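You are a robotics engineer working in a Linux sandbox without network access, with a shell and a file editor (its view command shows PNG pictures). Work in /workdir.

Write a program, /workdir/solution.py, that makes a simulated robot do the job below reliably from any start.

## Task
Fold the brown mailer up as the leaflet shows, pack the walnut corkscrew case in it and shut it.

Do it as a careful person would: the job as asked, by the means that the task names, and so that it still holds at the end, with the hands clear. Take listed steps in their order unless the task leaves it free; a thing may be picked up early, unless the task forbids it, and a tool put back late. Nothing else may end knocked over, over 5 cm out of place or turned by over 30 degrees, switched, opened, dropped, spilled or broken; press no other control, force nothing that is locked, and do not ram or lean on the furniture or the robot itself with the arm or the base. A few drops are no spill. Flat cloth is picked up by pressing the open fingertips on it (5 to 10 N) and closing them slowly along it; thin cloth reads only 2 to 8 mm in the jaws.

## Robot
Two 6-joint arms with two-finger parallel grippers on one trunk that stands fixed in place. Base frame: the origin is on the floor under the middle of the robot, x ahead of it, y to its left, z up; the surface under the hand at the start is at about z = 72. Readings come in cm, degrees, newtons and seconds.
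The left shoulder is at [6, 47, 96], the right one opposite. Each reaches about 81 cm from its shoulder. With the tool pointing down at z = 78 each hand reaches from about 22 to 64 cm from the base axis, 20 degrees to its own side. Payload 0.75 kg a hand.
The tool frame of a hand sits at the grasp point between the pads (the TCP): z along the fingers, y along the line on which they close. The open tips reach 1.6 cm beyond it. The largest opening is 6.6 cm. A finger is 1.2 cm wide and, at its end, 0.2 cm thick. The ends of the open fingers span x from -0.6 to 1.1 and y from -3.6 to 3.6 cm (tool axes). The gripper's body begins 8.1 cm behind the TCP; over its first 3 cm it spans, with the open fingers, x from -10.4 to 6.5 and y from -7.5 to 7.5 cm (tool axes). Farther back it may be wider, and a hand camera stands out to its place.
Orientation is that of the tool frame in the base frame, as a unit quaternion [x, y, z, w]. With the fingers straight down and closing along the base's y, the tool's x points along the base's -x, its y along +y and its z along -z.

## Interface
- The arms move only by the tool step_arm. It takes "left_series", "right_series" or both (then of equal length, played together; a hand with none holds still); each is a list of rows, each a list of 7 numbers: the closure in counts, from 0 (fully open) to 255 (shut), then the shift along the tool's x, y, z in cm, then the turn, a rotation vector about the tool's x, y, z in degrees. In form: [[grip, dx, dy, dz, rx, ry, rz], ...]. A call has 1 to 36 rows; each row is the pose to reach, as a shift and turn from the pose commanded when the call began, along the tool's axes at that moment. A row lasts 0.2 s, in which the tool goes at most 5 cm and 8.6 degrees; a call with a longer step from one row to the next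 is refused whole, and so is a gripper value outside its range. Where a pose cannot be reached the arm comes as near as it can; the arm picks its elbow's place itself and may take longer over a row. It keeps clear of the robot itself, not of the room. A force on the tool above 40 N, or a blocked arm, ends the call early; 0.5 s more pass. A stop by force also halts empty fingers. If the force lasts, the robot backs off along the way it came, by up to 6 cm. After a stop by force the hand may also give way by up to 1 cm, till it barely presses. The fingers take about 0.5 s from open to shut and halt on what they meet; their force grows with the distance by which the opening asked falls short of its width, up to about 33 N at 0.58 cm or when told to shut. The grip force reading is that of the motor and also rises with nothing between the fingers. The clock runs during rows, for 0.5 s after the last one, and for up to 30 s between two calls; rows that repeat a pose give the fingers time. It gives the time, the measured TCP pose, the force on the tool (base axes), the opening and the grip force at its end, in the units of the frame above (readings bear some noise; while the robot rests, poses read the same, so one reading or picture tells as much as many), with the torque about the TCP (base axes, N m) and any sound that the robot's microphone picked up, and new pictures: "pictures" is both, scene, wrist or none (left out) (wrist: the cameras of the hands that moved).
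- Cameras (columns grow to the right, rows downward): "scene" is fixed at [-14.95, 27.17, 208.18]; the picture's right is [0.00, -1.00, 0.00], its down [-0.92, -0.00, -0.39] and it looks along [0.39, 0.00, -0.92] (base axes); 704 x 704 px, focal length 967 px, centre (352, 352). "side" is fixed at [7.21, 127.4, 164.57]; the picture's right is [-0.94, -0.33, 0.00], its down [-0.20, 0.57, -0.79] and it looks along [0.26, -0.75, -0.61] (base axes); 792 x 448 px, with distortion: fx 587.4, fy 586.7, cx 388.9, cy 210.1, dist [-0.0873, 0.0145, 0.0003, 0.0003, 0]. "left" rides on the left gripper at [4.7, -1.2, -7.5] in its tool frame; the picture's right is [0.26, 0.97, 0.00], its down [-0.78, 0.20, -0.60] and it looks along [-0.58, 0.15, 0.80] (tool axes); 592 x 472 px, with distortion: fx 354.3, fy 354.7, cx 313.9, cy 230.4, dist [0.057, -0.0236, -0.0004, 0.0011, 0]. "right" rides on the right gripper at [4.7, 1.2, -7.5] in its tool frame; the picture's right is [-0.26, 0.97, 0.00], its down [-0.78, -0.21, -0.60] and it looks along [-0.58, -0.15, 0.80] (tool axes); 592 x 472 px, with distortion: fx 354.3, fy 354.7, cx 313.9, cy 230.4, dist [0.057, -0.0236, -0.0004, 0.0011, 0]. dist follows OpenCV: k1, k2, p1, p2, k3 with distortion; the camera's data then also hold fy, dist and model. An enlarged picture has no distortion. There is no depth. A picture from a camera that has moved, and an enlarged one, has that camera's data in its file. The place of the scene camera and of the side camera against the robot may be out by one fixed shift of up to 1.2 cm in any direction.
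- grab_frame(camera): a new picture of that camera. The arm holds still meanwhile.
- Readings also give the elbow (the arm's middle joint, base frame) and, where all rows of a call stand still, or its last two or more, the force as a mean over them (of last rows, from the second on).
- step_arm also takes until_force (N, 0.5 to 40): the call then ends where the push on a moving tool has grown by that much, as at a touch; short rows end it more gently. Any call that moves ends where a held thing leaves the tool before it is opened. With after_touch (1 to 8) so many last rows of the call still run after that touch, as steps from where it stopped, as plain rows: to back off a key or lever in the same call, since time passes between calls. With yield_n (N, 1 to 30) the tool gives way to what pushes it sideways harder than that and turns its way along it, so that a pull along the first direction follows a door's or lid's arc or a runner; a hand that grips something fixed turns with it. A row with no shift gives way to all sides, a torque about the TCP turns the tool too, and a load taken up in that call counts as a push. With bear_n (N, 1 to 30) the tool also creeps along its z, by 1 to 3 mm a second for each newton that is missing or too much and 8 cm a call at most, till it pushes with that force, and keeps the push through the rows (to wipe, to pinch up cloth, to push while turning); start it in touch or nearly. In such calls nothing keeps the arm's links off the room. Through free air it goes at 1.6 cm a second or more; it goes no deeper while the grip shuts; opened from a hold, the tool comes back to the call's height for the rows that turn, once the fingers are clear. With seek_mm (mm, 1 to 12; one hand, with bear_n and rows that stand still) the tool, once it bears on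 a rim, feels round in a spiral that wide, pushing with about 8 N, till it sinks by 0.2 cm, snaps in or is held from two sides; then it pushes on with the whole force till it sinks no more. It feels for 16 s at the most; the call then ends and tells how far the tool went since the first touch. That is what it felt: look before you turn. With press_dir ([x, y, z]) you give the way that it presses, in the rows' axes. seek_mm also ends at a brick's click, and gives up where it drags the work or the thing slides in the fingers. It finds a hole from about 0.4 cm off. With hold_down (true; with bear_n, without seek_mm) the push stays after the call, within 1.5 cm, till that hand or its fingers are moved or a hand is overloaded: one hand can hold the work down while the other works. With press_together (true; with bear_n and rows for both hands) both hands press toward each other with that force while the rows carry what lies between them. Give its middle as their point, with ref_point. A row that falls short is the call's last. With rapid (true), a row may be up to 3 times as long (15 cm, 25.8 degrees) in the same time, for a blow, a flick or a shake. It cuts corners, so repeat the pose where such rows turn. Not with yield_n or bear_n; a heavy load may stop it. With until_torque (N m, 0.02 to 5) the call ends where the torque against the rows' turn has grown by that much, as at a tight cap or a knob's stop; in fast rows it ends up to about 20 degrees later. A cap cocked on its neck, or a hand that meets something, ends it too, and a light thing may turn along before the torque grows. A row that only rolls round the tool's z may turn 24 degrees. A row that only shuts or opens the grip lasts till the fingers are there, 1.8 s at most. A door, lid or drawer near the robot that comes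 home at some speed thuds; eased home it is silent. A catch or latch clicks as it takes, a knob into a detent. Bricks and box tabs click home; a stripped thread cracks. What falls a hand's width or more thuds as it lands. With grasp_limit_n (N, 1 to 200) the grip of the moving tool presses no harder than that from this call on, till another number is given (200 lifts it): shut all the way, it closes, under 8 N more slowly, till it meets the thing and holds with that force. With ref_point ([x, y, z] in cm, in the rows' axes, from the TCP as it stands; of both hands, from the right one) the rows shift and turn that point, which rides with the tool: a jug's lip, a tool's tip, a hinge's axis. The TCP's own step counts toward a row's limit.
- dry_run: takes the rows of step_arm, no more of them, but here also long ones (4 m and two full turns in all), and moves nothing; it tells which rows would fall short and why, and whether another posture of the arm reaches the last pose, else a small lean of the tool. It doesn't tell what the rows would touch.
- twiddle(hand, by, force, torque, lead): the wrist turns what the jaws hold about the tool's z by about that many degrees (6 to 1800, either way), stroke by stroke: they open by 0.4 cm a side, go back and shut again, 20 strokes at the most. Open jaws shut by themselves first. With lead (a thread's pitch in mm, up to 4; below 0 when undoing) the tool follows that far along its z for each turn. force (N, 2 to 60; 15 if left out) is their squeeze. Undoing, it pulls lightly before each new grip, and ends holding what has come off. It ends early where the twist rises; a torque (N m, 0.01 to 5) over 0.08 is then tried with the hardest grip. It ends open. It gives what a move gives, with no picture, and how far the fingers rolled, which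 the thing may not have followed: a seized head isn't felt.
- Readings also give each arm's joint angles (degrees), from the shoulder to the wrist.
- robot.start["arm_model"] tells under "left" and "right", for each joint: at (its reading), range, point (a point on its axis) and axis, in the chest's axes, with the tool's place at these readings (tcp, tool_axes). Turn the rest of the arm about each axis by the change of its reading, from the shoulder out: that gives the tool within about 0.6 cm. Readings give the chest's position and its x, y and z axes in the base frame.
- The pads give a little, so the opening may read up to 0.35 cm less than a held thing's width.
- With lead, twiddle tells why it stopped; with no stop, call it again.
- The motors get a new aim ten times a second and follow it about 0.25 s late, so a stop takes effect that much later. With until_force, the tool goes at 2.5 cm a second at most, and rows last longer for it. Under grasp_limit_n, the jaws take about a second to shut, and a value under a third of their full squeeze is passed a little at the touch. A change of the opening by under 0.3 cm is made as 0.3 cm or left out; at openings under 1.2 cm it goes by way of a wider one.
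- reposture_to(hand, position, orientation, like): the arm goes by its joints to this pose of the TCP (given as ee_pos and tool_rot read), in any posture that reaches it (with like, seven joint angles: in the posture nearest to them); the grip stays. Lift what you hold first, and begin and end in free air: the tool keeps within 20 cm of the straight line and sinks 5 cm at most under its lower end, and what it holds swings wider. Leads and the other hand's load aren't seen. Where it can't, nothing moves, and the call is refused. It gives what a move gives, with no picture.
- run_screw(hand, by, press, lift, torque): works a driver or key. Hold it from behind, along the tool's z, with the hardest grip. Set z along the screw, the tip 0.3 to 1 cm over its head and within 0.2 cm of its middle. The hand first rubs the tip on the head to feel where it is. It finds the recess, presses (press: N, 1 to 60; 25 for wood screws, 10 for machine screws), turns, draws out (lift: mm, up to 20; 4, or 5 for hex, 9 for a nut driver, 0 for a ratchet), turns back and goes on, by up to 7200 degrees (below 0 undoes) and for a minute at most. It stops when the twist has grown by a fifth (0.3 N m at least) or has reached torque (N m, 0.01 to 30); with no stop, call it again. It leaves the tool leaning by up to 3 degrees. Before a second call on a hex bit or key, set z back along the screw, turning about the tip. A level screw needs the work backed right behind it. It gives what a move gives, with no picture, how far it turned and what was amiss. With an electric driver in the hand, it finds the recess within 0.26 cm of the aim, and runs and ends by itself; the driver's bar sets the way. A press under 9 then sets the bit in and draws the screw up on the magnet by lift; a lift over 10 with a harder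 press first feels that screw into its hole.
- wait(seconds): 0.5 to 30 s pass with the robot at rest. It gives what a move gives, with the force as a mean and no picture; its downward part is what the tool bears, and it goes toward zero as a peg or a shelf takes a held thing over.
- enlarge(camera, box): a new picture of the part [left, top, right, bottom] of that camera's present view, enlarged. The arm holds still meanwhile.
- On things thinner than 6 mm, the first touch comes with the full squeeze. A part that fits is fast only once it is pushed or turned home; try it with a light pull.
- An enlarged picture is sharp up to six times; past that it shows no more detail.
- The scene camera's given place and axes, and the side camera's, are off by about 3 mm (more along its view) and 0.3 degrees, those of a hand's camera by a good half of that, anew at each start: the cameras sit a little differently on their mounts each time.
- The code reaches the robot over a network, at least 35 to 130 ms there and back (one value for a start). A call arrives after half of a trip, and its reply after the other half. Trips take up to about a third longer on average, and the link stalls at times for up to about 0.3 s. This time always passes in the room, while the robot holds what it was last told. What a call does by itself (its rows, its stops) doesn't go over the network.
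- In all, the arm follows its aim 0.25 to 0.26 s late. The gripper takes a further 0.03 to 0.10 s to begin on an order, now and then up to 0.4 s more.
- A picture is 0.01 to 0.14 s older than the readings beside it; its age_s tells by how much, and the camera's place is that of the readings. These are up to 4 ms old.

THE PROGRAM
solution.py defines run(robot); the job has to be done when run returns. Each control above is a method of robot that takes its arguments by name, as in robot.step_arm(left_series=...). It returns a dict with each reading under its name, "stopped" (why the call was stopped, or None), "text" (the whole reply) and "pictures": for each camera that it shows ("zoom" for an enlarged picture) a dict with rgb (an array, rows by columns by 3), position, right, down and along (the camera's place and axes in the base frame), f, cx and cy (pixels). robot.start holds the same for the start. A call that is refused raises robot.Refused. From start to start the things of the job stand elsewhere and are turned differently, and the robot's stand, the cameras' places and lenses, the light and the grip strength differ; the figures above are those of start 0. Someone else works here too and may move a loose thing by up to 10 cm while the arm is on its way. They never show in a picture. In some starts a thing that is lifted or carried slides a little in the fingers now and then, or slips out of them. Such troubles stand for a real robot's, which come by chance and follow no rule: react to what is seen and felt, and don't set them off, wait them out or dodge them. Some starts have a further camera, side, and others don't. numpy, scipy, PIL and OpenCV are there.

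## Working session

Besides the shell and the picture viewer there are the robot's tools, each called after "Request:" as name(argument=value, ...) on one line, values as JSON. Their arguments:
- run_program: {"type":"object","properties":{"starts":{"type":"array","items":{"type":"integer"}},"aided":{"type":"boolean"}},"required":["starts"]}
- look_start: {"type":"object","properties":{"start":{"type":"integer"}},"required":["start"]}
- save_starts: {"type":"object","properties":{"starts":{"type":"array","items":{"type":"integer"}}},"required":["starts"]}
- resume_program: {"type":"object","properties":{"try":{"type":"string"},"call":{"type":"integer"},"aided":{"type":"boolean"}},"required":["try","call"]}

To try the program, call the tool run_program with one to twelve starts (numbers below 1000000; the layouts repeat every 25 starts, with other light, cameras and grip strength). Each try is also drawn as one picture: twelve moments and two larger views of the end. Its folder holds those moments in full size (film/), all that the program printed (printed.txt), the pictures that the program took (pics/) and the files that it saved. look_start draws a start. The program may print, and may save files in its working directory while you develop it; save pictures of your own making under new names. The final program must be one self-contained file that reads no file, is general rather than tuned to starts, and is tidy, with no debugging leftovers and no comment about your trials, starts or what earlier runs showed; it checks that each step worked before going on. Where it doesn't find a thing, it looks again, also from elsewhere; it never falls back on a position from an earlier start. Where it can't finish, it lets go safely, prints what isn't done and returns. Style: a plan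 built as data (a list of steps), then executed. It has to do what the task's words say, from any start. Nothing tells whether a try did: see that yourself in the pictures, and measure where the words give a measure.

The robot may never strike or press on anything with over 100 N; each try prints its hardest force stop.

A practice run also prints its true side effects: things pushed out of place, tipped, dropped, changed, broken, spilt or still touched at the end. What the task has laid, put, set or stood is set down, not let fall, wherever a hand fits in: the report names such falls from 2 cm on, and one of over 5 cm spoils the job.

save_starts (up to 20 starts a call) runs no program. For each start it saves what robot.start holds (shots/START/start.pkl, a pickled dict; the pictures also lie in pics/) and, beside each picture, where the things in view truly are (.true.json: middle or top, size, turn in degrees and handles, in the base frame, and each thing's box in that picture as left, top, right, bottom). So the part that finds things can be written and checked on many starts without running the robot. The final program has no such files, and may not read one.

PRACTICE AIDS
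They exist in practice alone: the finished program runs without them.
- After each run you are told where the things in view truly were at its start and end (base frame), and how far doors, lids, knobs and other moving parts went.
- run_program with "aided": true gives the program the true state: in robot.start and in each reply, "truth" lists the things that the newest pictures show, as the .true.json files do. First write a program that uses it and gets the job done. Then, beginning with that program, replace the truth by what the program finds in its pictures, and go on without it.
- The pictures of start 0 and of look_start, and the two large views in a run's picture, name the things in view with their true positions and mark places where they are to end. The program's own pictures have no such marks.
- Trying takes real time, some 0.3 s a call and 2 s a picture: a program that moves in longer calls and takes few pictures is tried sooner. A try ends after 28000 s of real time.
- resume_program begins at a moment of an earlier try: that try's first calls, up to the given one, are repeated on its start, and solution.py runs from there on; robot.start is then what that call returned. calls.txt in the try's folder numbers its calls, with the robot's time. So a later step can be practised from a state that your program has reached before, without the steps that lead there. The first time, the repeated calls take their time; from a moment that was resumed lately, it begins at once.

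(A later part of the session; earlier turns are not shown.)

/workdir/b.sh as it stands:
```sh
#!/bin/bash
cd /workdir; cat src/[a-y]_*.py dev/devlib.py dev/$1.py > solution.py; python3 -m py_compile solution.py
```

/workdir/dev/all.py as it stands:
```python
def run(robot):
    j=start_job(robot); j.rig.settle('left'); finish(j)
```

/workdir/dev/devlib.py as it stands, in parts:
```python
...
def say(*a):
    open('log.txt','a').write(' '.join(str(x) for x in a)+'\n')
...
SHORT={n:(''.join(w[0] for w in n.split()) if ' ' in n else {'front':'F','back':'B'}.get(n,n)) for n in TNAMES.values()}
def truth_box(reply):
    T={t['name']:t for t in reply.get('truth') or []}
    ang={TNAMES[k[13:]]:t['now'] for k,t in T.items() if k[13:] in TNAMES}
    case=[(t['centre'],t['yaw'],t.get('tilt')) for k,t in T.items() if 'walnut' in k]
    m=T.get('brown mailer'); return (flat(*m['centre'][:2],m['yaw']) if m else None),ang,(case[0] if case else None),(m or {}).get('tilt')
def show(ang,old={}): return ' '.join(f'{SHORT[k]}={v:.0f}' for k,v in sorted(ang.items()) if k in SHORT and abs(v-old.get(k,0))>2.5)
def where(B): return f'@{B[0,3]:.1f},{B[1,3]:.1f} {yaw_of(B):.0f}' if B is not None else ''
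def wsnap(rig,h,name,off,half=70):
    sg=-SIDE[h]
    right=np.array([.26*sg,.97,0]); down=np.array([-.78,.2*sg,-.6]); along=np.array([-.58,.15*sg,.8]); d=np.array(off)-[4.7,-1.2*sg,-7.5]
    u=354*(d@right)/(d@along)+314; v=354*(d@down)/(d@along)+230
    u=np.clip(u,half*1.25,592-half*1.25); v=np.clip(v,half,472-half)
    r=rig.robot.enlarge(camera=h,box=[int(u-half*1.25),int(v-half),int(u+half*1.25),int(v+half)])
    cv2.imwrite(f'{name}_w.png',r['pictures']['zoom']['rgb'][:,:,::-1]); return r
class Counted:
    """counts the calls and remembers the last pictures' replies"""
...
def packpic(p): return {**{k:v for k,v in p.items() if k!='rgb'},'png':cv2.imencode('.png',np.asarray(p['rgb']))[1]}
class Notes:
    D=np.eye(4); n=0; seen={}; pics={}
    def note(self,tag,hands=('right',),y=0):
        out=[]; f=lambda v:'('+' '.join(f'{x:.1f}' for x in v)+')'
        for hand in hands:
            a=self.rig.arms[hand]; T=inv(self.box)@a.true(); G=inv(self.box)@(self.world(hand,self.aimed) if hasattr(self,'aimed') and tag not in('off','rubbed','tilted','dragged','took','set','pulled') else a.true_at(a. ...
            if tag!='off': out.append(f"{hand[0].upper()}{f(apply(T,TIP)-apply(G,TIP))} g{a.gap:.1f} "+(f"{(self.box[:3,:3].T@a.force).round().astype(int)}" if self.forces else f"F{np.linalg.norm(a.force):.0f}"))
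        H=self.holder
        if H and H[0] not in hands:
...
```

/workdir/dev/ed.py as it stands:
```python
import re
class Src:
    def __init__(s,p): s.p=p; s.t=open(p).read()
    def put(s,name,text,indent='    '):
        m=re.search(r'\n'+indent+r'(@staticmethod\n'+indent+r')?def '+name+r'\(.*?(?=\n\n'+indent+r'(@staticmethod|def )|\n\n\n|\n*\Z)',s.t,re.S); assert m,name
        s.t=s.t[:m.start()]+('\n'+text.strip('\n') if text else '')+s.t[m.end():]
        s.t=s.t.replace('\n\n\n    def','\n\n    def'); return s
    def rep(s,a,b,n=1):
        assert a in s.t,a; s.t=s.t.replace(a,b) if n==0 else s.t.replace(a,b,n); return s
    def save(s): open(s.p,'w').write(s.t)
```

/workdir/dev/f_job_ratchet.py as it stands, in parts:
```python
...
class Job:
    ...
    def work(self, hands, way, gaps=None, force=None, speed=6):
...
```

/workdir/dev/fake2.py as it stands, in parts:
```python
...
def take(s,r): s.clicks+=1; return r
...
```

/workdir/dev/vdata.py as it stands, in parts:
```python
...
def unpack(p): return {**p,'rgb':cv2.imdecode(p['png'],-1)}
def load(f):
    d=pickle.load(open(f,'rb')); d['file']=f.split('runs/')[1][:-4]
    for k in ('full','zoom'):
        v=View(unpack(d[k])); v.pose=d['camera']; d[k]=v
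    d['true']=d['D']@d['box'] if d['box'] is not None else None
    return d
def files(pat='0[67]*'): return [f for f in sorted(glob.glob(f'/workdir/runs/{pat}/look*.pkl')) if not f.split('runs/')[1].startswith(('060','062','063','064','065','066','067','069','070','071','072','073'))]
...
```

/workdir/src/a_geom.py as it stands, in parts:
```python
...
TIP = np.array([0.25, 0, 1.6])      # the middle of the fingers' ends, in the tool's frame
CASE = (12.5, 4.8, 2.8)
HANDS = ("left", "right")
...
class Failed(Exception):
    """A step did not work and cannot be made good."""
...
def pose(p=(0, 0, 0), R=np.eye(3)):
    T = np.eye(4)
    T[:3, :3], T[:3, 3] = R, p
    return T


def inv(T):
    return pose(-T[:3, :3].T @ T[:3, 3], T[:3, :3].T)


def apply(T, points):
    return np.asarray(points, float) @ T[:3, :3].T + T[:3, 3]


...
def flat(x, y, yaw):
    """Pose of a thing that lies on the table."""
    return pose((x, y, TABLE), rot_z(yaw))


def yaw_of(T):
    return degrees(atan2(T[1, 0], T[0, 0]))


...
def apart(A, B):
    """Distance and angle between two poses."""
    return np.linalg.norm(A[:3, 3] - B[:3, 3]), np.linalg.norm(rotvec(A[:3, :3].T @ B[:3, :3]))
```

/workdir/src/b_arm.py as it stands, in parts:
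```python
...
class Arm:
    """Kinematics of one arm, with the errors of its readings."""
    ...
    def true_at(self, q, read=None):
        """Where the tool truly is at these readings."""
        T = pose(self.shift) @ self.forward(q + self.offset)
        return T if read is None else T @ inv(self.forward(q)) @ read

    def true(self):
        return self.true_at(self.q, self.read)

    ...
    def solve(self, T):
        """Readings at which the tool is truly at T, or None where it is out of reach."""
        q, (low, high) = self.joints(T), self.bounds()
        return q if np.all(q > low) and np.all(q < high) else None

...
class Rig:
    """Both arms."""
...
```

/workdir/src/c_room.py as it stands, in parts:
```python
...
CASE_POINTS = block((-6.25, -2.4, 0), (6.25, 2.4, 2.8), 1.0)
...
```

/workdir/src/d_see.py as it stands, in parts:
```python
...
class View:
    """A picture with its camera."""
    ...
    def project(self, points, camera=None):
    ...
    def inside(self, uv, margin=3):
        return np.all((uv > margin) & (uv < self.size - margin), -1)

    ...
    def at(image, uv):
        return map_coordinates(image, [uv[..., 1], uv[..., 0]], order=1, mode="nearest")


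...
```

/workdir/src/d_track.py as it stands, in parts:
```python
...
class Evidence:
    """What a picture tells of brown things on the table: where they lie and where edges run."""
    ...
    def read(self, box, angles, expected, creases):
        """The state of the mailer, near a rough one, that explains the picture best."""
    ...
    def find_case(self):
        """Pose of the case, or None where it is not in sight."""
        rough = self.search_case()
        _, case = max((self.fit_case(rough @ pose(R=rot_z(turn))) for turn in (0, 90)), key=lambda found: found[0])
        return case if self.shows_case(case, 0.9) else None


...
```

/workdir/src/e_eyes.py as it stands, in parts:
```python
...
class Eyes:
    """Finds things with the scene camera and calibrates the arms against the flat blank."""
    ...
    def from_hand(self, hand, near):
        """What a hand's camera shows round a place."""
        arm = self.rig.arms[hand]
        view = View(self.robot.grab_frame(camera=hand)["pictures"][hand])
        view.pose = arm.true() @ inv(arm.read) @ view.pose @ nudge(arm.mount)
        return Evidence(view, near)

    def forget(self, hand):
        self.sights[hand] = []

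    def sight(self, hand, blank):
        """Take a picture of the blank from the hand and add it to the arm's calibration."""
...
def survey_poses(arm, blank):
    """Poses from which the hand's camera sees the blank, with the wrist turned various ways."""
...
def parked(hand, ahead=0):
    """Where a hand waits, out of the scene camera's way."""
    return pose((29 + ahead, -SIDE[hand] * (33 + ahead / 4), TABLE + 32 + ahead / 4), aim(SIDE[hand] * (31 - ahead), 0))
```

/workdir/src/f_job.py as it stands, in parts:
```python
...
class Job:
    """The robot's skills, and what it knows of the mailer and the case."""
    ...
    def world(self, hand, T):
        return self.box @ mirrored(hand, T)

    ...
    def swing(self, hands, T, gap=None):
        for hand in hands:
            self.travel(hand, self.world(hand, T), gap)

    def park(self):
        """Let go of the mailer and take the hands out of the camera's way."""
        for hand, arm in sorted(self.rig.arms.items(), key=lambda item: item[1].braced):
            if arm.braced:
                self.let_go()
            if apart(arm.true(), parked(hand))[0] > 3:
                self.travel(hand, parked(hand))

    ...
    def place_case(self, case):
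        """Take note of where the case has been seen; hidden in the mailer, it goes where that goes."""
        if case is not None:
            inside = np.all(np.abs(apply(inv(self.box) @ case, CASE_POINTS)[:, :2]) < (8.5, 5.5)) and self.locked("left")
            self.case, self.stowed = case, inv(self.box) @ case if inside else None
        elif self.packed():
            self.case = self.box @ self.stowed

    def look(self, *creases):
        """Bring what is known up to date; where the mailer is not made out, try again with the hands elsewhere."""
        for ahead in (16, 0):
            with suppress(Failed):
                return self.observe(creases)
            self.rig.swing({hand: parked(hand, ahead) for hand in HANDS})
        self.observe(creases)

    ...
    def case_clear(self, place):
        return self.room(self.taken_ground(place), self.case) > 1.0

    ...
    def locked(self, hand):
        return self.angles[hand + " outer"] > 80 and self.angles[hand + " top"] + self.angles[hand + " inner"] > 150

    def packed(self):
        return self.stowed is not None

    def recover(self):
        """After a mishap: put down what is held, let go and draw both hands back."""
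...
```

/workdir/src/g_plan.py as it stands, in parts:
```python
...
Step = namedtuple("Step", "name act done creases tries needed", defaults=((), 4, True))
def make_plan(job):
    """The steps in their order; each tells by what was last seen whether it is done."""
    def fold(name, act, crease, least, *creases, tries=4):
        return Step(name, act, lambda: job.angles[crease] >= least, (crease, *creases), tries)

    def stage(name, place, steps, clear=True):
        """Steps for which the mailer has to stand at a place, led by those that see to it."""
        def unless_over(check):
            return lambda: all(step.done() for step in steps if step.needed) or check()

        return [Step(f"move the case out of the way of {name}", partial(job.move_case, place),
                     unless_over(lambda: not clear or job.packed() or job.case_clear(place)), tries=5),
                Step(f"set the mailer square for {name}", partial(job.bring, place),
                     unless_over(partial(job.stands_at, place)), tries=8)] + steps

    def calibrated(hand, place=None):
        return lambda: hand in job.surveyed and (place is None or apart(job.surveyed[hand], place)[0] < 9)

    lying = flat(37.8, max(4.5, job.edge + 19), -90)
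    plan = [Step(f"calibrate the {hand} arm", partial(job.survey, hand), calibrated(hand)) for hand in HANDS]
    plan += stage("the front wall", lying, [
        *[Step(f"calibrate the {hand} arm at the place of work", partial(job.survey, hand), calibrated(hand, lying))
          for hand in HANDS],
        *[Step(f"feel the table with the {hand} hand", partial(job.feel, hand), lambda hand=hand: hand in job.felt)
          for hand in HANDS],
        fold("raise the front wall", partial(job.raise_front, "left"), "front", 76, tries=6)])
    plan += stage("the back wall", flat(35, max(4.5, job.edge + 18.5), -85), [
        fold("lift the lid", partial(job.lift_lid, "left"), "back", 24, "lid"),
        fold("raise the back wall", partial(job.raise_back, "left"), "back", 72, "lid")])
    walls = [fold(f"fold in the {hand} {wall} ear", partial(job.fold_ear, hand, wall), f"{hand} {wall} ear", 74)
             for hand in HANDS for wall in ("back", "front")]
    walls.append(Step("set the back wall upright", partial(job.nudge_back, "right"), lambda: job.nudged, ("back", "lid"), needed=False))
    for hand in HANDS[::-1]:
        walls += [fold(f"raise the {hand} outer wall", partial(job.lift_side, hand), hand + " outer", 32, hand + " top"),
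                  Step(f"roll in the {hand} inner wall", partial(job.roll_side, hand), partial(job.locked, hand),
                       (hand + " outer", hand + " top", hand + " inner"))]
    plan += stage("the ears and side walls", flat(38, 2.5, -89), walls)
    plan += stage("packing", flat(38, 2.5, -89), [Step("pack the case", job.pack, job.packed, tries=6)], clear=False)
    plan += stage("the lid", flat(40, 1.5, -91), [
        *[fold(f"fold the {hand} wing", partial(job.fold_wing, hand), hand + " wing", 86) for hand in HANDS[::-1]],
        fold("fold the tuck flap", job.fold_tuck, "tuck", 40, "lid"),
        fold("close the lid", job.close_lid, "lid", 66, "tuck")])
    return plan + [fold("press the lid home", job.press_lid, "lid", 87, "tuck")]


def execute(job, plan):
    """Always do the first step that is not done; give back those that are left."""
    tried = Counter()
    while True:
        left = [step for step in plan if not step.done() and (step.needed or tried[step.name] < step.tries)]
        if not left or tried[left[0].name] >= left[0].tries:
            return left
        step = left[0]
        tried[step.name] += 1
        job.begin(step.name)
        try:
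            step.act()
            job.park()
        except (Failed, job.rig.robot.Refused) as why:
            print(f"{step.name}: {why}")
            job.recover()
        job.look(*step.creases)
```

```bash
cd /workdir && sed -n 55,180p src/f_job.py
```

```text
    def __init__(self, robot):
        self.rig = Rig(robot)
        self.eyes = Eyes(self.rig)
        self.box = self.case = None     # poses of the mailer and the case
        self.angles = dict.fromkeys(CREASES, 0.0)       # as last seen, or as the last step should have left them
        self.seen = dict(self.angles)
        self.stowed = None              # the case's pose in the mailer's frame, once it has been seen in there
        self.edge = None                # y of the table's right edge
        self.holder = None
        self.surveyed = {}              # where the blank lay when each arm was calibrated
        self.nudged = False             # whether the back wall has been set upright since it was last strained
        self.slack = 1.0                # share of the usual tolerance for the mailer's place
        self.felt = {}                  # where it lay when each hand felt its height

    def world(self, hand, T):
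        return self.box @ mirrored(hand, T)

    def here(self, hand):
        return mirrored(hand, inv(self.box) @ self.rig.arms[hand].true())

    def go(self, hands, way, speed=12.0, gaps=None, force=None, **options):
        """Move through poses; force: what the fingertips are to push with, one for all poses or one for each."""
        way = way if isinstance(way, list) else [way]
        forces = np.broadcast_to(0.0 if force is None else force, (len(way), 3))
        ways = {h: [self.rig.arms[h].loaded(self.world(h, T), self.box[:3, :3] @ (F * [SIDE[h], 1, 1]))
                    for T, F in zip(way, forces)] for h in hands}
        return self.rig.move(ways, speed, gaps, **options)

    def obstacles(self, hand):
        """Points of what a hand has to keep clear of."""
        rest = self.rig.arms[other(hand)]
        things = [apply(self.box, card_points(self.angles)), apply(rest.true(), hand_points(rest.gap))]
        if self.case is not None and not len(self.rig.arms[hand].load):
            things.append(apply(self.case, CASE_POINTS))
        return np.vstack(things)

    def travel(self, hand, T, gap=None):
        """Go through free air to a pose in the base frame."""
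        arm = self.rig.arms[hand]
        corners = find_route(arm, arm.reach(T), max(arm.opening, gap or 0), self.obstacles(hand))
        return self.rig.play({hand: self.rig.swing_path(hand, corners)}, gap, free=True)

    def swing(self, hands, T, gap=None):
        for hand in hands:
            self.travel(hand, self.world(hand, T), gap)

    def park(self):
        """Let go of the mailer and take the hands out of the camera's way."""
        for hand, arm in sorted(self.rig.arms.items(), key=lambda item: item[1].braced):
            if arm.braced:
                self.let_go()
            if apart(arm.true(), parked(hand))[0] > 3:
                self.travel(hand, parked(hand))

    def lift_off(self, hands, by=6):
        here = {h: raised(self.rig.arms[h].true(), 0.8) for h in hands}
        self.rig.move({h: [T, back_off(T, by)] for h, T in here.items()}, 10, free=True)

    def dwell(self, seconds):
        self.rig.take(self.rig.robot.wait(seconds=seconds))

    def observe(self, creases):
        """Find the mailer and the case in the scene camera's pictures."""
        full = self.eyes.grab()
        if max(self.angles.values()) < 5 and not creases:
            self.box = self.eyes.find_blank(full, first=self.box is None)
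        else:
            if self.angles["back"] > 20:
                creases += ("lid",) if self.locked("left") else ("back", "lid")
            guesses = [self.angles] + [self.seen] * (max(abs(self.seen[name] - a) for name, a in self.angles.items()) > 15)
            self.box, self.angles = self.eyes.find_mailer(full, self.box, guesses, [name for name in CREASES if name in creases])
        self.seen = dict(self.angles)
        if self.edge is None:
            self.edge = find_table_edge(full)
        self.place_case(Evidence(full, self.box[:3, 3]).find_case())

    def place_case(self, case):
        """Take note of where the case has been seen; hidden in the mailer, it goes where that goes."""
        if case is not None:
            inside = np.all(np.abs(apply(inv(self.box) @ case, CASE_POINTS)[:, :2]) < (8.5, 5.5)) and self.locked("left")
            self.case, self.stowed = case, inv(self.box) @ case if inside else None
        elif self.packed():
            self.case = self.box @ self.stowed

    def look(self, *creases):
        """Bring what is known up to date; where the mailer is not made out, try again with the hands elsewhere."""
        for ahead in (16, 0):
            with suppress(Failed):
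                return self.observe(creases)
            self.rig.swing({hand: parked(hand, ahead) for hand in HANDS})
        self.observe(creases)

    def seek_case(self):
        """Look for the case with the right hand's camera, in the mailer and then over the table."""
        arm = self.rig.arms["right"]
        for spot in [self.box[:3, 3]] + [np.array([x, y, TABLE]) for x, y in ((54, -12), (54, 4), (42, -14))]:
            ray = unit((spot - arm.shoulder) * [1, 1, 0])
            T = pose(spot - 13 * ray + [0, 0, 27], aim(degrees(atan2(ray[1], ray[0])) / 2, 0))
            if self.case is None and arm.solve(T) is not None:
                self.travel("right", T, OPEN)
                self.place_case(self.eyes.from_hand("right", spot).find_case())

    def survey(self, hand):
        """Calibrate an arm by what its camera sees of the flat blank."""
        blank = self.box
        self.eyes.forget(hand)
        for T in survey_poses(self.rig.arms[hand], blank):
            self.rig.swing({hand: T})
            self.eyes.sight(hand, blank)
        if len(self.eyes.sights[hand]) >= 3:
            self.surveyed[hand] = blank
        self.park()
        self.look()
        if np.any(np.array(apart(blank, self.box)) > (0.3, 1)):
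            self.surveyed.pop(hand, None)

    def feel(self, hand):
        """Correct the arm's height by touching the blank."""
        self.hold(hand, tips((2, 0, CARD), aim(180, 25, 180), x=-0.3), force=12)
        self.rig.arms[hand].shift[2] -= np.clip(apply(self.here(hand), (-0.3, 0, 1.6))[2] - CARD + 0.05, -0.5, 0.5)
        self.felt[hand] = self.box

    def rub(self, ways, gap, press, check=None):
        """Set the fingertips on a thing and slide it over the table."""
        arms, pushed = {h: self.rig.arms[h] for h in ways}, {}
```

```bash
cd /workdir && python3 - <<'E'
exec(open('dev/ed.py').read())
s=Src('src/f_job.py')
s.rep('''        self.box = self.case = None     # poses of the mailer and the case
        self.angles = dict.fromkeys(CREASES, 0.0)       # as last seen, or as the last step should have left them
        self.seen = dict(self.angles)
        self.stowed = None              # the case's pose in the mailer's frame, once it has been seen in there
        self.edge = None                # y of the table's right edge
        self.holder = None
''','''        self.box = self.case = None     # poses of the mailer and of the case, while that is outside it
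        self.grasp = None               # the tool's pose in the frame of the case that it holds
        self.packed = False             # whether the case has been seen in the mailer
        self.seen = dict.fromkeys(CREASES, 0.0)     # the creases' angles at the last look
        self.angles = dict(self.seen)               # and as the step since should have left them
        self.edge = None                # y of the table's right edge
        self.holder = None              # the hand that holds the mailer, with its pose and push
''').rep('''self.felt = {}                  # where it lay when each hand felt its height''','''self.felt = set()               # the hands that have felt the blank's height''')
s.rep('''        self.place_case(Evidence(full, self.box[:3, 3]).find_case())''','''        if not self.packed:
            self.place_case(Evidence(full, self.box[:3, 3]).find_case())''')
s.put('place_case','''    def place_case(self, case):
        """Take note of where the case has been seen, if it has."""
        if case is not None:
            self.packed = self.locked("left") and np.all(np.abs(apply(inv(self.box) @ case, CASE_POINTS)[:, :2]) < (8.5, 5.5))
            self.case = None if self.packed else case''')
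s.rep('if self.case is None and arm.solve(T)','if not self.case_known() and arm.solve(T)')
s.put('packed','''    def case_known(self):
        return self.packed or self.case is not None''')
s.rep('''        blank = self.box
        self.eyes.forget(hand)
        for T in survey_poses(self.rig.arms[hand], blank):
            self.rig.swing({hand: T})
            self.eyes.sight(hand, blank)
        if len(self.eyes.sights[hand]) >= 3:
            self.surveyed[hand] = blank
        self.park()
        self.look()
        if np.any(np.array(apart(blank, self.box)) > (0.3, 1)):
            self.surveyed.pop(hand, None)
''','''        self.surveyed.pop(hand, None)
        self.eyes.sights[hand] = []
        for T in survey_poses(self.rig.arms[hand], self.box):
            self.rig.swing({hand: T})
            self.eyes.sight(hand, self.box)
        if self.unmoved(0.3, 1) and len(self.eyes.sights[hand]) >= 3:
            self.surveyed[hand] = self.box
''').rep('''        self.felt[hand] = self.box''','''        if self.unmoved(2, 10):
            self.felt.add(hand)''')
s.rep('''    def survey(self, hand):''','''    def unmoved(self, far, turn):
        """Look again and tell whether the mailer still lies where it did."""
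        before = self.box
        self.park()
        self.look()
        return np.all(np.array(apart(before, self.box)) < (far, turn))

    def survey(self, hand):''')
s.save()
s=Src('src/e_eyes.py').put('forget','').save()
s=Src('src/g_plan.py')
s.rep('not clear or job.packed() or job.case_clear(place)','not clear or job.packed or job.case_clear(place)')
s.rep('job.pack, job.packed, tries=6','job.pack, lambda: job.packed, tries=6')
s.rep('''    plan += stage("the front wall", lying, [''','''    plan.append(Step("find the case", job.seek_case, job.case_known))
    plan += stage("the front wall", lying, [''')
s.rep('"front", 76, tries=6)','"front", 76, "left front ear", "right front ear", tries=6)')
s.rep('''        fold("fold the tuck flap", job.fold_tuck, "tuck", 40, "lid"),''','''        Step("fold the tuck flap", job.fold_tuck, lambda: job.angles["tuck"] >= 36 or job.angles["lid"] >= 66, ("tuck",)),''')
s.t=s.t[:s.t.index('def execute(')]+'''def execute(job, plan):
    """Always do the first step that is not done, and look at what came of it; gives the step that would not work."""
    tried = Counter()
    while True:
        step = next((step for step in plan if (step.needed or tried[step.name] < step.tries) and not step.done()), None)
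        if step is None or tried[step.name] >= step.tries:
            return step
        tried[step.name] += 1
        print(step.name)
        try:
            step.act()
            job.park()
        except (Failed, job.rig.robot.Refused) as why:
            print(f"    stopped: {why}")
            job.recover()
        job.look(*step.creases)


def run(robot):
    job = Job(robot)
    try:
        job.rig.swing({hand: parked(hand) for hand in HANDS})
        job.look()
        stuck = execute(job, make_plan(job))
        if stuck:
            raise Failed(f"could not {stuck.name}")
        print("Done: the case is in the mailer and the mailer is shut.")
    except (Failed, robot.Refused, ArithmeticError, ValueError) as why:
        job.recover()
        print(f"Gave up: {why}. Not done: {'' if job.packed else 'folding the mailer up, packing the case and '}shutting the mailer.")
'''
s.save()
E
cat src/g_plan.py | head -48; cat dev/none.py f.sh; head -40 dev/feas.py
```

```text
# ---------------------------------------------------------------- the plan

Step = namedtuple("Step", "name act done creases tries needed", defaults=((), 4, True))


def make_plan(job):
    """The steps in their order; each tells by what was last seen whether it is done."""
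    def fold(name, act, crease, least, *creases, tries=4):
        return Step(name, act, lambda: job.angles[crease] >= least, (crease, *creases), tries)

    def stage(name, place, steps, clear=True):
        """Steps for which the mailer has to stand at a place, led by those that see to it."""
        def unless_over(check):
            return lambda: all(step.done() for step in steps if step.needed) or check()

        return [Step(f"move the case out of the way of {name}", partial(job.move_case, place),
                     unless_over(lambda: not clear or job.packed or job.case_clear(place)), tries=5),
                Step(f"set the mailer square for {name}", partial(job.bring, place),
                     unless_over(partial(job.stands_at, place)), tries=8)] + steps

    def calibrated(hand, place=None):
        return lambda: hand in job.surveyed and (place is None or apart(job.surveyed[hand], place)[0] < 9)

    lying = flat(37.8, max(4.5, job.edge + 19), -90)
    plan = [Step(f"calibrate the {hand} arm", partial(job.survey, hand), calibrated(hand)) for hand in HANDS]
    plan.append(Step("find the case", job.seek_case, job.case_known))
    plan += stage("the front wall", lying, [
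        *[Step(f"calibrate the {hand} arm at the place of work", partial(job.survey, hand), calibrated(hand, lying))
          for hand in HANDS],
        *[Step(f"feel the table with the {hand} hand", partial(job.feel, hand), lambda hand=hand: hand in job.felt)
          for hand in HANDS],
        fold("raise the front wall", partial(job.raise_front, "left"), "front", 76, "left front ear", "right front ear", tries=6)])
    plan += stage("the back wall", flat(35, max(4.5, job.edge + 18.5), -85), [
        fold("lift the lid", partial(job.lift_lid, "left"), "back", 24, "lid"),
        fold("raise the back wall", partial(job.raise_back, "left"), "back", 72, "lid")])
    walls = [fold(f"fold in the {hand} {wall} ear", partial(job.fold_ear, hand, wall), f"{hand} {wall} ear", 74)
             for hand in HANDS for wall in ("back", "front")]
    walls.append(Step("set the back wall upright", partial(job.nudge_back, "right"), lambda: job.nudged, ("back", "lid"), needed=False))
    for hand in HANDS[::-1]:
        walls += [fold(f"raise the {hand} outer wall", partial(job.lift_side, hand), hand + " outer", 32, hand + " top"),
                  Step(f"roll in the {hand} inner wall", partial(job.roll_side, hand), partial(job.locked, hand),
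                       (hand + " outer", hand + " top", hand + " inner"))]
    plan += stage("the ears and side walls", flat(38, 2.5, -89), walls)
    plan += stage("packing", flat(38, 2.5, -89), [Step("pack the case", job.pack, lambda: job.packed, tries=6)], clear=False)
    plan += stage("the lid", flat(40, 1.5, -91), [
        *[fold(f"fold the {hand} wing", partial(job.fold_wing, hand), hand + " wing", 86) for hand in HANDS[::-1]],
        Step("fold the tuck flap", job.fold_tuck, lambda: job.angles["tuck"] >= 36 or job.angles["lid"] >= 66, ("tuck",)),
        fold("close the lid", job.close_lid, "lid", 66, "tuck")])

#!/bin/bash
cd /workdir; ./b.sh none; a=("$@"); n=$(( (${#a[@]}+1)/2 )); python3 dev/fake2.py ${a[@]:0:$n} > /tmp/f1.txt 2>&1 & python3 dev/fake2.py ${a[@]:$n} > /tmp/f2.txt 2>&1; wait
cat /tmp/f1.txt /tmp/f2.txt | grep -v "^ *\^\|^ *~\|left \[\]\|Traceback" | cut -c1-150 | tr '\n' '|' | sed 's/|start/\nstart/g; s/  */ /g'; echo
"""feasible places of the steps: python3 dev/feas.py 'name part' ..."""
import sys; names=sys.argv[1:]; sys.argv=sys.argv[:1]
exec(open('/workdir/dev/fake2.py').read())
import copy
f=Fake(); f.start=pickle.load(open('/workdir/shots/2/start.pkl','rb'))
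j=FJ(f); J[:]=[j]; j.box=flat(37.8,5,-87); j.case=flat(60,-19,0); j.edge=-25; PL=[j.box]; j.rig.swing({h:parked(h) for h in HANDS})
states={}
def begin(s,name):
    TAG[:]=[name]; states[name]=(copy.deepcopy((j.box,j.angles,j.holder,j.case)),{h:copy.deepcopy(a.__dict__) for h,a in j.rig.arms.items()})
FJ.begin=begin; plan=make_plan(j); execute(j,plan)
S.find_route=lambda arm,goal,*a:[goal]
Job.obstacles=lambda s,h:None
def play(rig,paths,gaps=None,free=False,**o):
    for h,p in paths.items():
        a=rig.arms[h]
        for i,q in enumerate(p):
            if not SW[0]:
                W['dq']=max(W['dq'],np.abs(q-a.goal).max()); least('q5',q[4])
                if i%3==0 or i==len(p)-1:
                    P=apply(a.forward(q),GRIPPER); least('plat',np.hypot(np.maximum(P[:,0]-14,0),np.maximum(P[:,2]-87,0)).min())
            a.goal=a.q=q
        a.read=a.forward(q); g=gaps.get(h) if isinstance(gaps,dict) else gaps
        if g is not None: a.gap=a.opening=float(np.ravel(g)[-1])
        if a.gap==0: a.gap=4.65
    SW[0]=0; return True
LE=[0]; rc=Arm.reach
def reach(a,T):
    a.leant=0; q=rc(a,T); LE[0]=max(LE[0],a.leant); return q
Arm.reach=reach
SW=[0]; sp=S.Rig.swing_path
def swing_path(r,h,c): SW[0]=1; return c
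S.Rig.swing_path=swing_path; S.Rig.play=play
for step in plan:
    if step.name not in states or 'square' in step.name or not any(n in step.name for n in names): continue
    (box,ang,holder,case),arms=states[step.name]; x0,y0=box[:2,3]; yaw0=round(yaw_of(box))
    out=[]
    for dx in (1.5,0,-1.5):
        row=''
        for dyaw in (-6,0,6):
            for dy in (4.4,2.2,0,-2.2):
```

```bash
cd /workdir && cp dev/devlib.py dev/devlib_aided.py && python3 - <<'E'
t=open('dev/devlib.py').read()
head=t[:t.index('class Notes:')]
body='''class Logged(Job):
    """the real job; the truth, where there is one, is only written to the log"""
    D=np.eye(4); n=0; tseen={}; pics={}; marks=True; forces=False; step=''; said={}
    def __init__(self,robot): Job0.__init__(self,Counted(robot)); self.scene0=robot.start['pictures']['scene']
    def go(self,hands,way,*a,**k): self.aimed=way[-1] if isinstance(way,list) else way; return Job0.go(self,hands,way,*a,**k)
    def stroke(self,hand,way,*a,**k): self.aimed=way[-1][0]; return Job0.stroke(self,hand,way,*a,**k)
    def note(self,tag,hands=('right',),y=0):
        out=[]; f=lambda v:'('+' '.join(f'{x:.1f}' for x in v)+')'
        for hand in hands:
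            a=self.rig.arms[hand]; T=inv(self.box)@a.true(); G=inv(self.box)@(self.world(hand,self.aimed) if hasattr(self,'aimed') and tag not in('off','rubbed','tilted','dragged','took','set','pulled') else a.true_at(a.goal))
            if tag!='off': out.append(f"{hand[0].upper()}{f(apply(T,TIP)-apply(G,TIP))} g{a.gap:.1f} "+(f"{(self.box[:3,:3].T@a.force).round().astype(int)}" if self.forces else f"F{np.linalg.norm(a.force):.0f}"))
        H=self.holder
        if H and H[0] not in hands:
            a=self.rig.arms[H[0]]; out.append(f"H{f(self.box[:3,:3].T@(apply(a.true(),TIP)-apply(H[1],TIP)))}"+(f"{(self.box[:3,:3].T@a.force).round().astype(int)}" if self.forces else f"F{np.linalg.norm(a.force):.0f}"))
        B,ang,case,tilt=truth_box(self.rig.reply)
        say('   ',tag,*out,show(ang,self.tseen),where(B),f't{tilt}' if tilt else '')
        if tag in self.pics: self.n+=1; wsnap(self.rig,hands[0],f'{self.n:02d}{tag}',self.pics[tag],45)
    def begin(self,name):
        self.step=name; self.rig.take(self.rig.robot.wait(seconds=0.5)) if self.marks else 0
        say(f"# {name}  t={self.rig.reply['time']:.0f} call={self.rig.robot.n} wall={time.time()-T0:.0f}")
        if self.marks:
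            d={k:v for k,v in self.__dict__.items() if k not in('rig','eyes')}
            pickle.dump((d,{h:a.__dict__ for h,a in self.rig.arms.items()},self.rig.clicks,{'camera':self.eyes.camera},self.scene0),open(f's{self.rig.robot.n}.pkl','wb'))
    def recover(self):
        import traceback; say('   FAIL',traceback.format_exc().strip().split('\\n')[-1][:200]); Job0.recover(self)
    def check_case(self,within):
        case=self.case; E=self.eyes.from_hand('right',case[:3,3]); spots=np.mgrid[-5:5.1:0.25,-5:5.1:0.25,2.8:3].reshape(3,-1).T; uv=E.view.project(apply(case,spots))
        red=spots[E.view.inside(uv)&(E.view.at(E.tone,uv)>RED),:2]; say('    band',len(red)/16,red.mean(0) if len(red) else '')
        pickle.dump((packpic(self.rig.robot.last['grab_frame']['pictures']['right']),E.view.pose,case),open(f'wrist{self.rig.robot.n:03d}.pkl','wb'))
        Job0.check_case(self,within)
    def observe(self,creases):
        R=self.rig.robot; before=(self.box,dict(self.angles),self.case); seen=dict(self.seen); t=time.time(); err=None
        try: Job0.observe(self,creases)
        except Failed as e: err=e
        full,zoom=R.last['grab_frame'],R.last.get('enlarge',R.last['grab_frame'])
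        B,ang,case,tilt=truth_box(full); B2,ang2,case2,_=truth_box(zoom); ang={**ang2,**ang}; B=B if B is not None else B2; case=case or case2
        self.tseen={**self.tseen,**ang}
        if B is not None and max(self.angles.values())<5 and self.box is not None: self.D=pose(self.box[:3,3]-B[:3,3])
        pickle.dump(dict(step=self.step,creases=creases,before=before,seen=seen,after=(self.box,dict(self.angles),self.case),full=packpic(full['pictures']['scene']),zoom=packpic(list(zoom['pictures'].values())[0]),
                         box=B,D=self.D,angles=self.tseen,shown=list(ang),case=case,tilt=tilt,camera=self.eyes.camera,edge=self.edge),open(f'look{R.n:03d}.pkl','wb'))
        if err: say('    => LOOK FAILED',err); raise err
        off=''
        if B is not None:
            E=inv(self.D@B)@self.box; e=np.r_[E[:2,3],yaw_of(E)]
            off=' '.join(f'{SHORT[k]}!{v:.0f}' for k,v in ang.items() if abs(v-self.angles[k])>7)+(f' POSE!{e}' if np.any(np.abs(e)>(.3,.3,1.5)) else '')
            if case and self.case is not None and np.linalg.norm((self.D@flat(*case[0][:2],0)-self.case)[:2,3])>.5: off+=f' CASE!{case}'
        say('    =>',show(self.angles,seen),where(self.box),off,'packed' if self.packed and before[2] is None and 'case' in self.step else '',
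            'case'+where(self.case) if self.case is not None and (before[2] is None or apart(before[2],self.case)[0]>.5) else '',f'tilt{tilt}' if tilt else '')
Job0,Job,make_plan0=Job,Logged,make_plan
def make_plan(job):
    def wrapped(step):
        def act(): job.begin(step.name); step.act()
        return step._replace(act=act)
    return [wrapped(s) for s in make_plan0(job)]
T0=time.time(); run0=run; print0=print
def print(*a):
    print0(*a) if not a[0].startswith(('calibrate','feel','set the','raise','lift','fold','roll','move','pack','close','press','find')) else 0
    if a[0].startswith(('Done','Gave')): say('END',a[0],f'wall={time.time()-T0:.0f}')
def load_job(run,call,robot,cls=Logged):
    d,arms,clicks,e,scene=pickle.load(open(f'/workdir/runs/{run}/s{call}.pkl','rb'))
    for h,v in list(arms.items()): arms[h]=Arm.__new__(Arm); arms[h].__dict__.update(v)
    j=cls.__new__(cls); j.__dict__.update(d); j.rig=Rig.__new__(Rig); R=Counted(robot,call); j.rig.__dict__.update(robot=R,arms=arms,clicks=clicks,reply=robot.start)
    j.eyes=Eyes.__new__(Eyes); j.eyes.__dict__.update(e,rig=j.rig,robot=R,scene=View(scene),sights={h:[] for h in HANDS}); return j
def finish(j):
    left=execute(j,make_plan(j)); say('LEFT',left and left.name,f"t={j.rig.reply['time']:.0f} wall={time.time()-T0:.0f}"); j.recover() if j.holder else 0
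'''
open('dev/devlib.py','w').write(head+body)
open('dev/all.py','w').write('')
E
sed -n 1,80p dev/fake2.py
```

```text
"""offline kinematic run of the whole plan: python3 dev/fake2.py [starts] ; env J=jitter, V=1 verbose"""
import sys,pickle,numpy as np,os,json,time
sys.path.insert(0,'/workdir'); os.chdir('/tmp')
import solution as S
from solution import *
EDGE=json.load(open('/workdir/dev/edges.json'))
JIT=float(os.environ.get('J',0)); V=os.environ.get('V')
class Fake:
    Refused=ZeroDivisionError
    def __getattr__(s,n): return lambda **k: dict(time=0,text='click',stopped=None,pictures={},truth=[])
W0=dict(hh=99,plat=99,q5=99,dq=0,body=99,free=99,case=99); W=dict(W0); J=[]; CL=[0]
def least(k,v):
    W[k]=min(W[k],v)
def play(rig,paths,gaps=None,free=False,**o):
    n=max(len(p) for p in paths.values()); gaps=gaps if isinstance(gaps,dict) else dict.fromkeys(paths,gaps); j=J[0]; CL[0]+=n*.2+.7*np.ceil(n/36)
    card=cKDTree(apply(j.box,card_points(j.angles))); case=cKDTree(apply(j.case,CASE_POINTS))
    for i in range(n):
        for h,p in paths.items():
            a=rig.arms[h]; q=p[min(i,len(p)-1)]; W['dq']=max(W['dq'],np.abs(q-a.goal).max()); a.goal=a.q=q; a.read=a.forward(q)
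            if gaps.get(h) is not None:
                a.gap=a.opening=float(np.clip(np.broadcast_to(gaps[h],n)[i],0,6.6))
                if a.gap==0 and (apart(a.read,j.case)[0]<3 and 'pull' not in TAG or 'loosen' in TAG[0]): a.gap=4.65
            P=apply(a.read,hand_points(a.gap)); least('q5',q[4])
            least('plat',np.hypot(np.maximum(P[:,0]-14,0),np.maximum(P[:,2]-87,0)).min())
            if not len(a.load): least('case',case.query(apply(a.read,GRIPPER))[0].min())
            if free: least('free',card.query(apply(a.read,np.vstack([GRIPPER,a.load])))[0].min())
        L,R=[apply(a.read,hand_points(a.gap)) for a in rig.arms.values()]; least('hh',cKDTree(L).query(R)[0].min())
    return True
S.Rig.play=play
def take(s,r): s.clicks+=1; return r
S.Rig.take=take
TAG=['']
LIM=dict(hh=2.5,plat=3.5,q5=12,body=1,free=1,case=1.5)
def flush():
    bad=[f'{k}={W[k]:.1f}' for k in LIM if W[k]<LIM[k]]+([f"dq={W['dq']:.0f}"] if W['dq']>16 else [])
    if 'wing' in TAG[0]: bad=[b for b in bad if b[:2]!='hh']
    if 'pack' in TAG[0]: bad=[b for b in bad if b[:4]!='free']
    if bad or V: print('   ',f'{CL[0]:.0f}s',TAG[0],*bad)
    W.update(W0)
class FJ(Job):
    def begin(s,name): flush(); TAG[:]=[name]
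    def survey(s,h):
        for T in survey_poses(s.rig.arms[h],s.box): s.rig.swing({h:T})
        s.surveyed[h]=s.box
    def pull_case(s,*a): TAG.append('pull'); print('    pull'); Job.pull_case(s,*a)
    def set_case(s,T): Job.set_case(s,T)
    def check_case(s): pass
    def dwell(s,t): CL[0]+=t
    def feel(s,h): z=s.rig.arms[h].shift[2]; Job.feel(s,h); s.rig.arms[h].shift[2]=z
    def nudge_back(s,h): Job.nudge_back(s,h); s.angles['back']=87
    def fold_ear(s,h,w): Job.fold_ear(s,h,w); s.angles['back']=82
    def roll_side(s,h): s.rig.clicks=-9; Job.roll_side(s,h); s.angles['back']=s.angles['front']=90
    def recover(s):
        import traceback; traceback.print_exc(limit=-4); raise SystemExit
    def look(s,*c):
        if JIT and not s.holder and s.stands_at(PL[0]):
            old=s.box; inside=s.packed()
            while True:
                s.box=PL[0]@pose(np.r_[rng.uniform(-1.8,1.8,2),0]*JIT,rot_z(rng.uniform(-5,5)*JIT))
                if s.stands_at(PL[0]): break
            if inside: s.case=s.box@inv(old)@s.case
    def bring(s,g):
        inside=s.packed(); old=s.box; Job.bring(s,g); PL[0]=g
        if inside: s.case=s.box@inv(old)@s.case
for st in map(int,sys.argv[1:]):
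    rng=np.random.default_rng(st); f=Fake(); f.start=pickle.load(open(f'/workdir/shots/{st%25}/start.pkl','rb'))
    T=json.load(open(f'/workdir/shots/{st%25}/pics/000_scene.true.json')); T={t['name']:t for t in (T if isinstance(T,list) else T['things'])}
    j=FJ(f); J[:]=[j]; g=lambda n:flat(*T[n]['centre'][:2],T[n]['yaw']); j.box=g('brown mailer'); j.case=g('walnut corkscrew case'); j.edge=EDGE[st%25]; PL=[j.box]
    if st>=25:
        for _ in range(99):
            c=pose(np.r_[rng.uniform(-7,7,2),0])@g('walnut corkscrew case')@pose(R=rot_z(rng.uniform(0,180)))
            if c[1,3]>j.edge+4 and j.room(cKDTree(apply(j.box,card_points({}))[:,:2]),c)>1: j.case=c; break
    print('start',st,j.case[:2,3].round(),round(yaw_of(j.case)),j.edge); t=time.time(); CL[0]=0; TAG[:]=['park']
    j.rig.swing({h:parked(h) for h in HANDS})
    try: left=execute(j,make_plan(j)); flush(); print('    left',[s.name for s in left][:2],f'{CL[0]:.0f}s cpu {time.time()-t:.0f}')
    except SystemExit: print('    FAILED',TAG)
```

```bash
cd /workdir && python3 - <<'E'
exec(open('dev/ed.py').read())
s=Src('dev/fake2.py')
s.rep("import solution as S\nfrom solution import *","import types,glob\nS=types.ModuleType('S'); exec(compile(''.join(open(f).read() for f in sorted(glob.glob('/workdir/src/[a-y]_*.py'))),'/tmp/sol.py','exec'),S.__dict__); globals().update({k:v for k,v in S.__dict__.items() if k[:2]!='__'})\nS.print=lambda name:J[0].begin(name) if name[0]!=' ' else print(name)")
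s.rep("case=cKDTree(apply(j.case,CASE_POINTS))","CS=j.case if j.case is not None else flat(0,0,0); case=cKDTree(apply(CS,CASE_POINTS))").rep("apart(a.read,j.case)","apart(a.read,CS)")
s.rep("def check_case(s): pass","def check_case(s,w): pass")
s.rep("    def look(s,*c):\n","    def look(s,*c):\n        if s.case is None: s.packed=True\n").rep("old=s.box; inside=s.packed()\n","pass\n").rep("            if inside: s.case=s.box@inv(old)@s.case\n","")
s.rep("inside=s.packed(); old=s.box; Job.bring","Job.bring").rep("        if inside: s.case=s.box@inv(old)@s.case\n","")
s.rep("print('    left',[s.name for s in left][:2],","print('    left',left and left.name,").save()
E
./f.sh 2 13
cat > dev/smoke.py <<'E'
exec(open('/workdir/dev/vdata.py').read())
class R:
    Refused=ZeroDivisionError
    def grab_frame(s,camera): return {'pictures':{'scene':unpack(s.d['full'])}}
    def enlarge(s,camera,box): print('   box',box,end=' '); return {'pictures':{'zoom':unpack(s.d['zoom'])}}
r=R(); r.start=pickle.load(open('/workdir/shots/8/start.pkl','rb')); j=Job(r)
for f in files('074_start8')[:1]+files('074_start8')[8::5]:
    r.d=d=pickle.load(open(f,'rb'))
    if j.box is not None: j.box=d['before'][0]; j.angles={n:d['before'][1][n] for n in CREASES}; j.seen=dict(j.angles)
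    j.observe(tuple(d['creases'])); print(d['step'],j.box[:2,3],j.case is not None and j.case[:2,3],j.packed,j.edge)
E
python3 dev/smoke.py
```

```text
start 2 [ 58. -11.] 57 -23.25| 159s raise the front wall free=0.7| left roll in the right inner wall 784s cpu 10
start 13 [ 56. -11.] 104 -23.5| pull| 161s raise the front wall free=0.7| left roll in the right inner wall 786s cpu 10|
   box [241, 216, 512, 487]  [38.91 10.8 ] [ 40.32 -18.48] False -28.75
   box [281, 217, 554, 489] feel the table with the right hand [38.14  4.18] [ 60.96 -19.97] False -28.75
   box [288, 232, 561, 505] set the mailer square for the ears and side walls [38.04  2.77] [ 60.96 -19.97] False -28.75
   box [283, 221, 556, 495] set the back wall upright [38.23  3.61] [ 60.96 -19.97] False -28.75
   box [337, 273, 521, 457] roll in the left inner wall [38.18  2.03] [ 60.97 -19.97] False -28.75
   box [355, 277, 514, 436] fold the tuck flap [39.87  1.5 ] False True -28.75
```

```bash
cd /workdir && sed -i 's/^    return True\nS.Rig.play/XX/; s/    n=max(len(p) for p in paths.values()); gaps=gaps if/    rig.clicks+=1; n=max(len(p) for p in paths.values()); gaps=gaps if/' dev/fake2.py && ./f.sh 2 9 && ./b.sh all
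```

```text
start 2 [ 58. -11.] 57 -23.25| 159s raise the front wall free=0.7| 589s raise the left outer wall free=0.6| 628s roll in the left inner wall free=0.6| 669s set the mailer square for the lid free=0.6| left None 825s cpu 10
start 9 [ 44. -14.] -29 -21.75| 189s raise the front wall free=0.7| 618s raise the left outer wall free=0.6| 658s roll in the left inner wall free=0.6| 700s set the mailer square for the lid free=0.6| left None 856s cpu 10|
```

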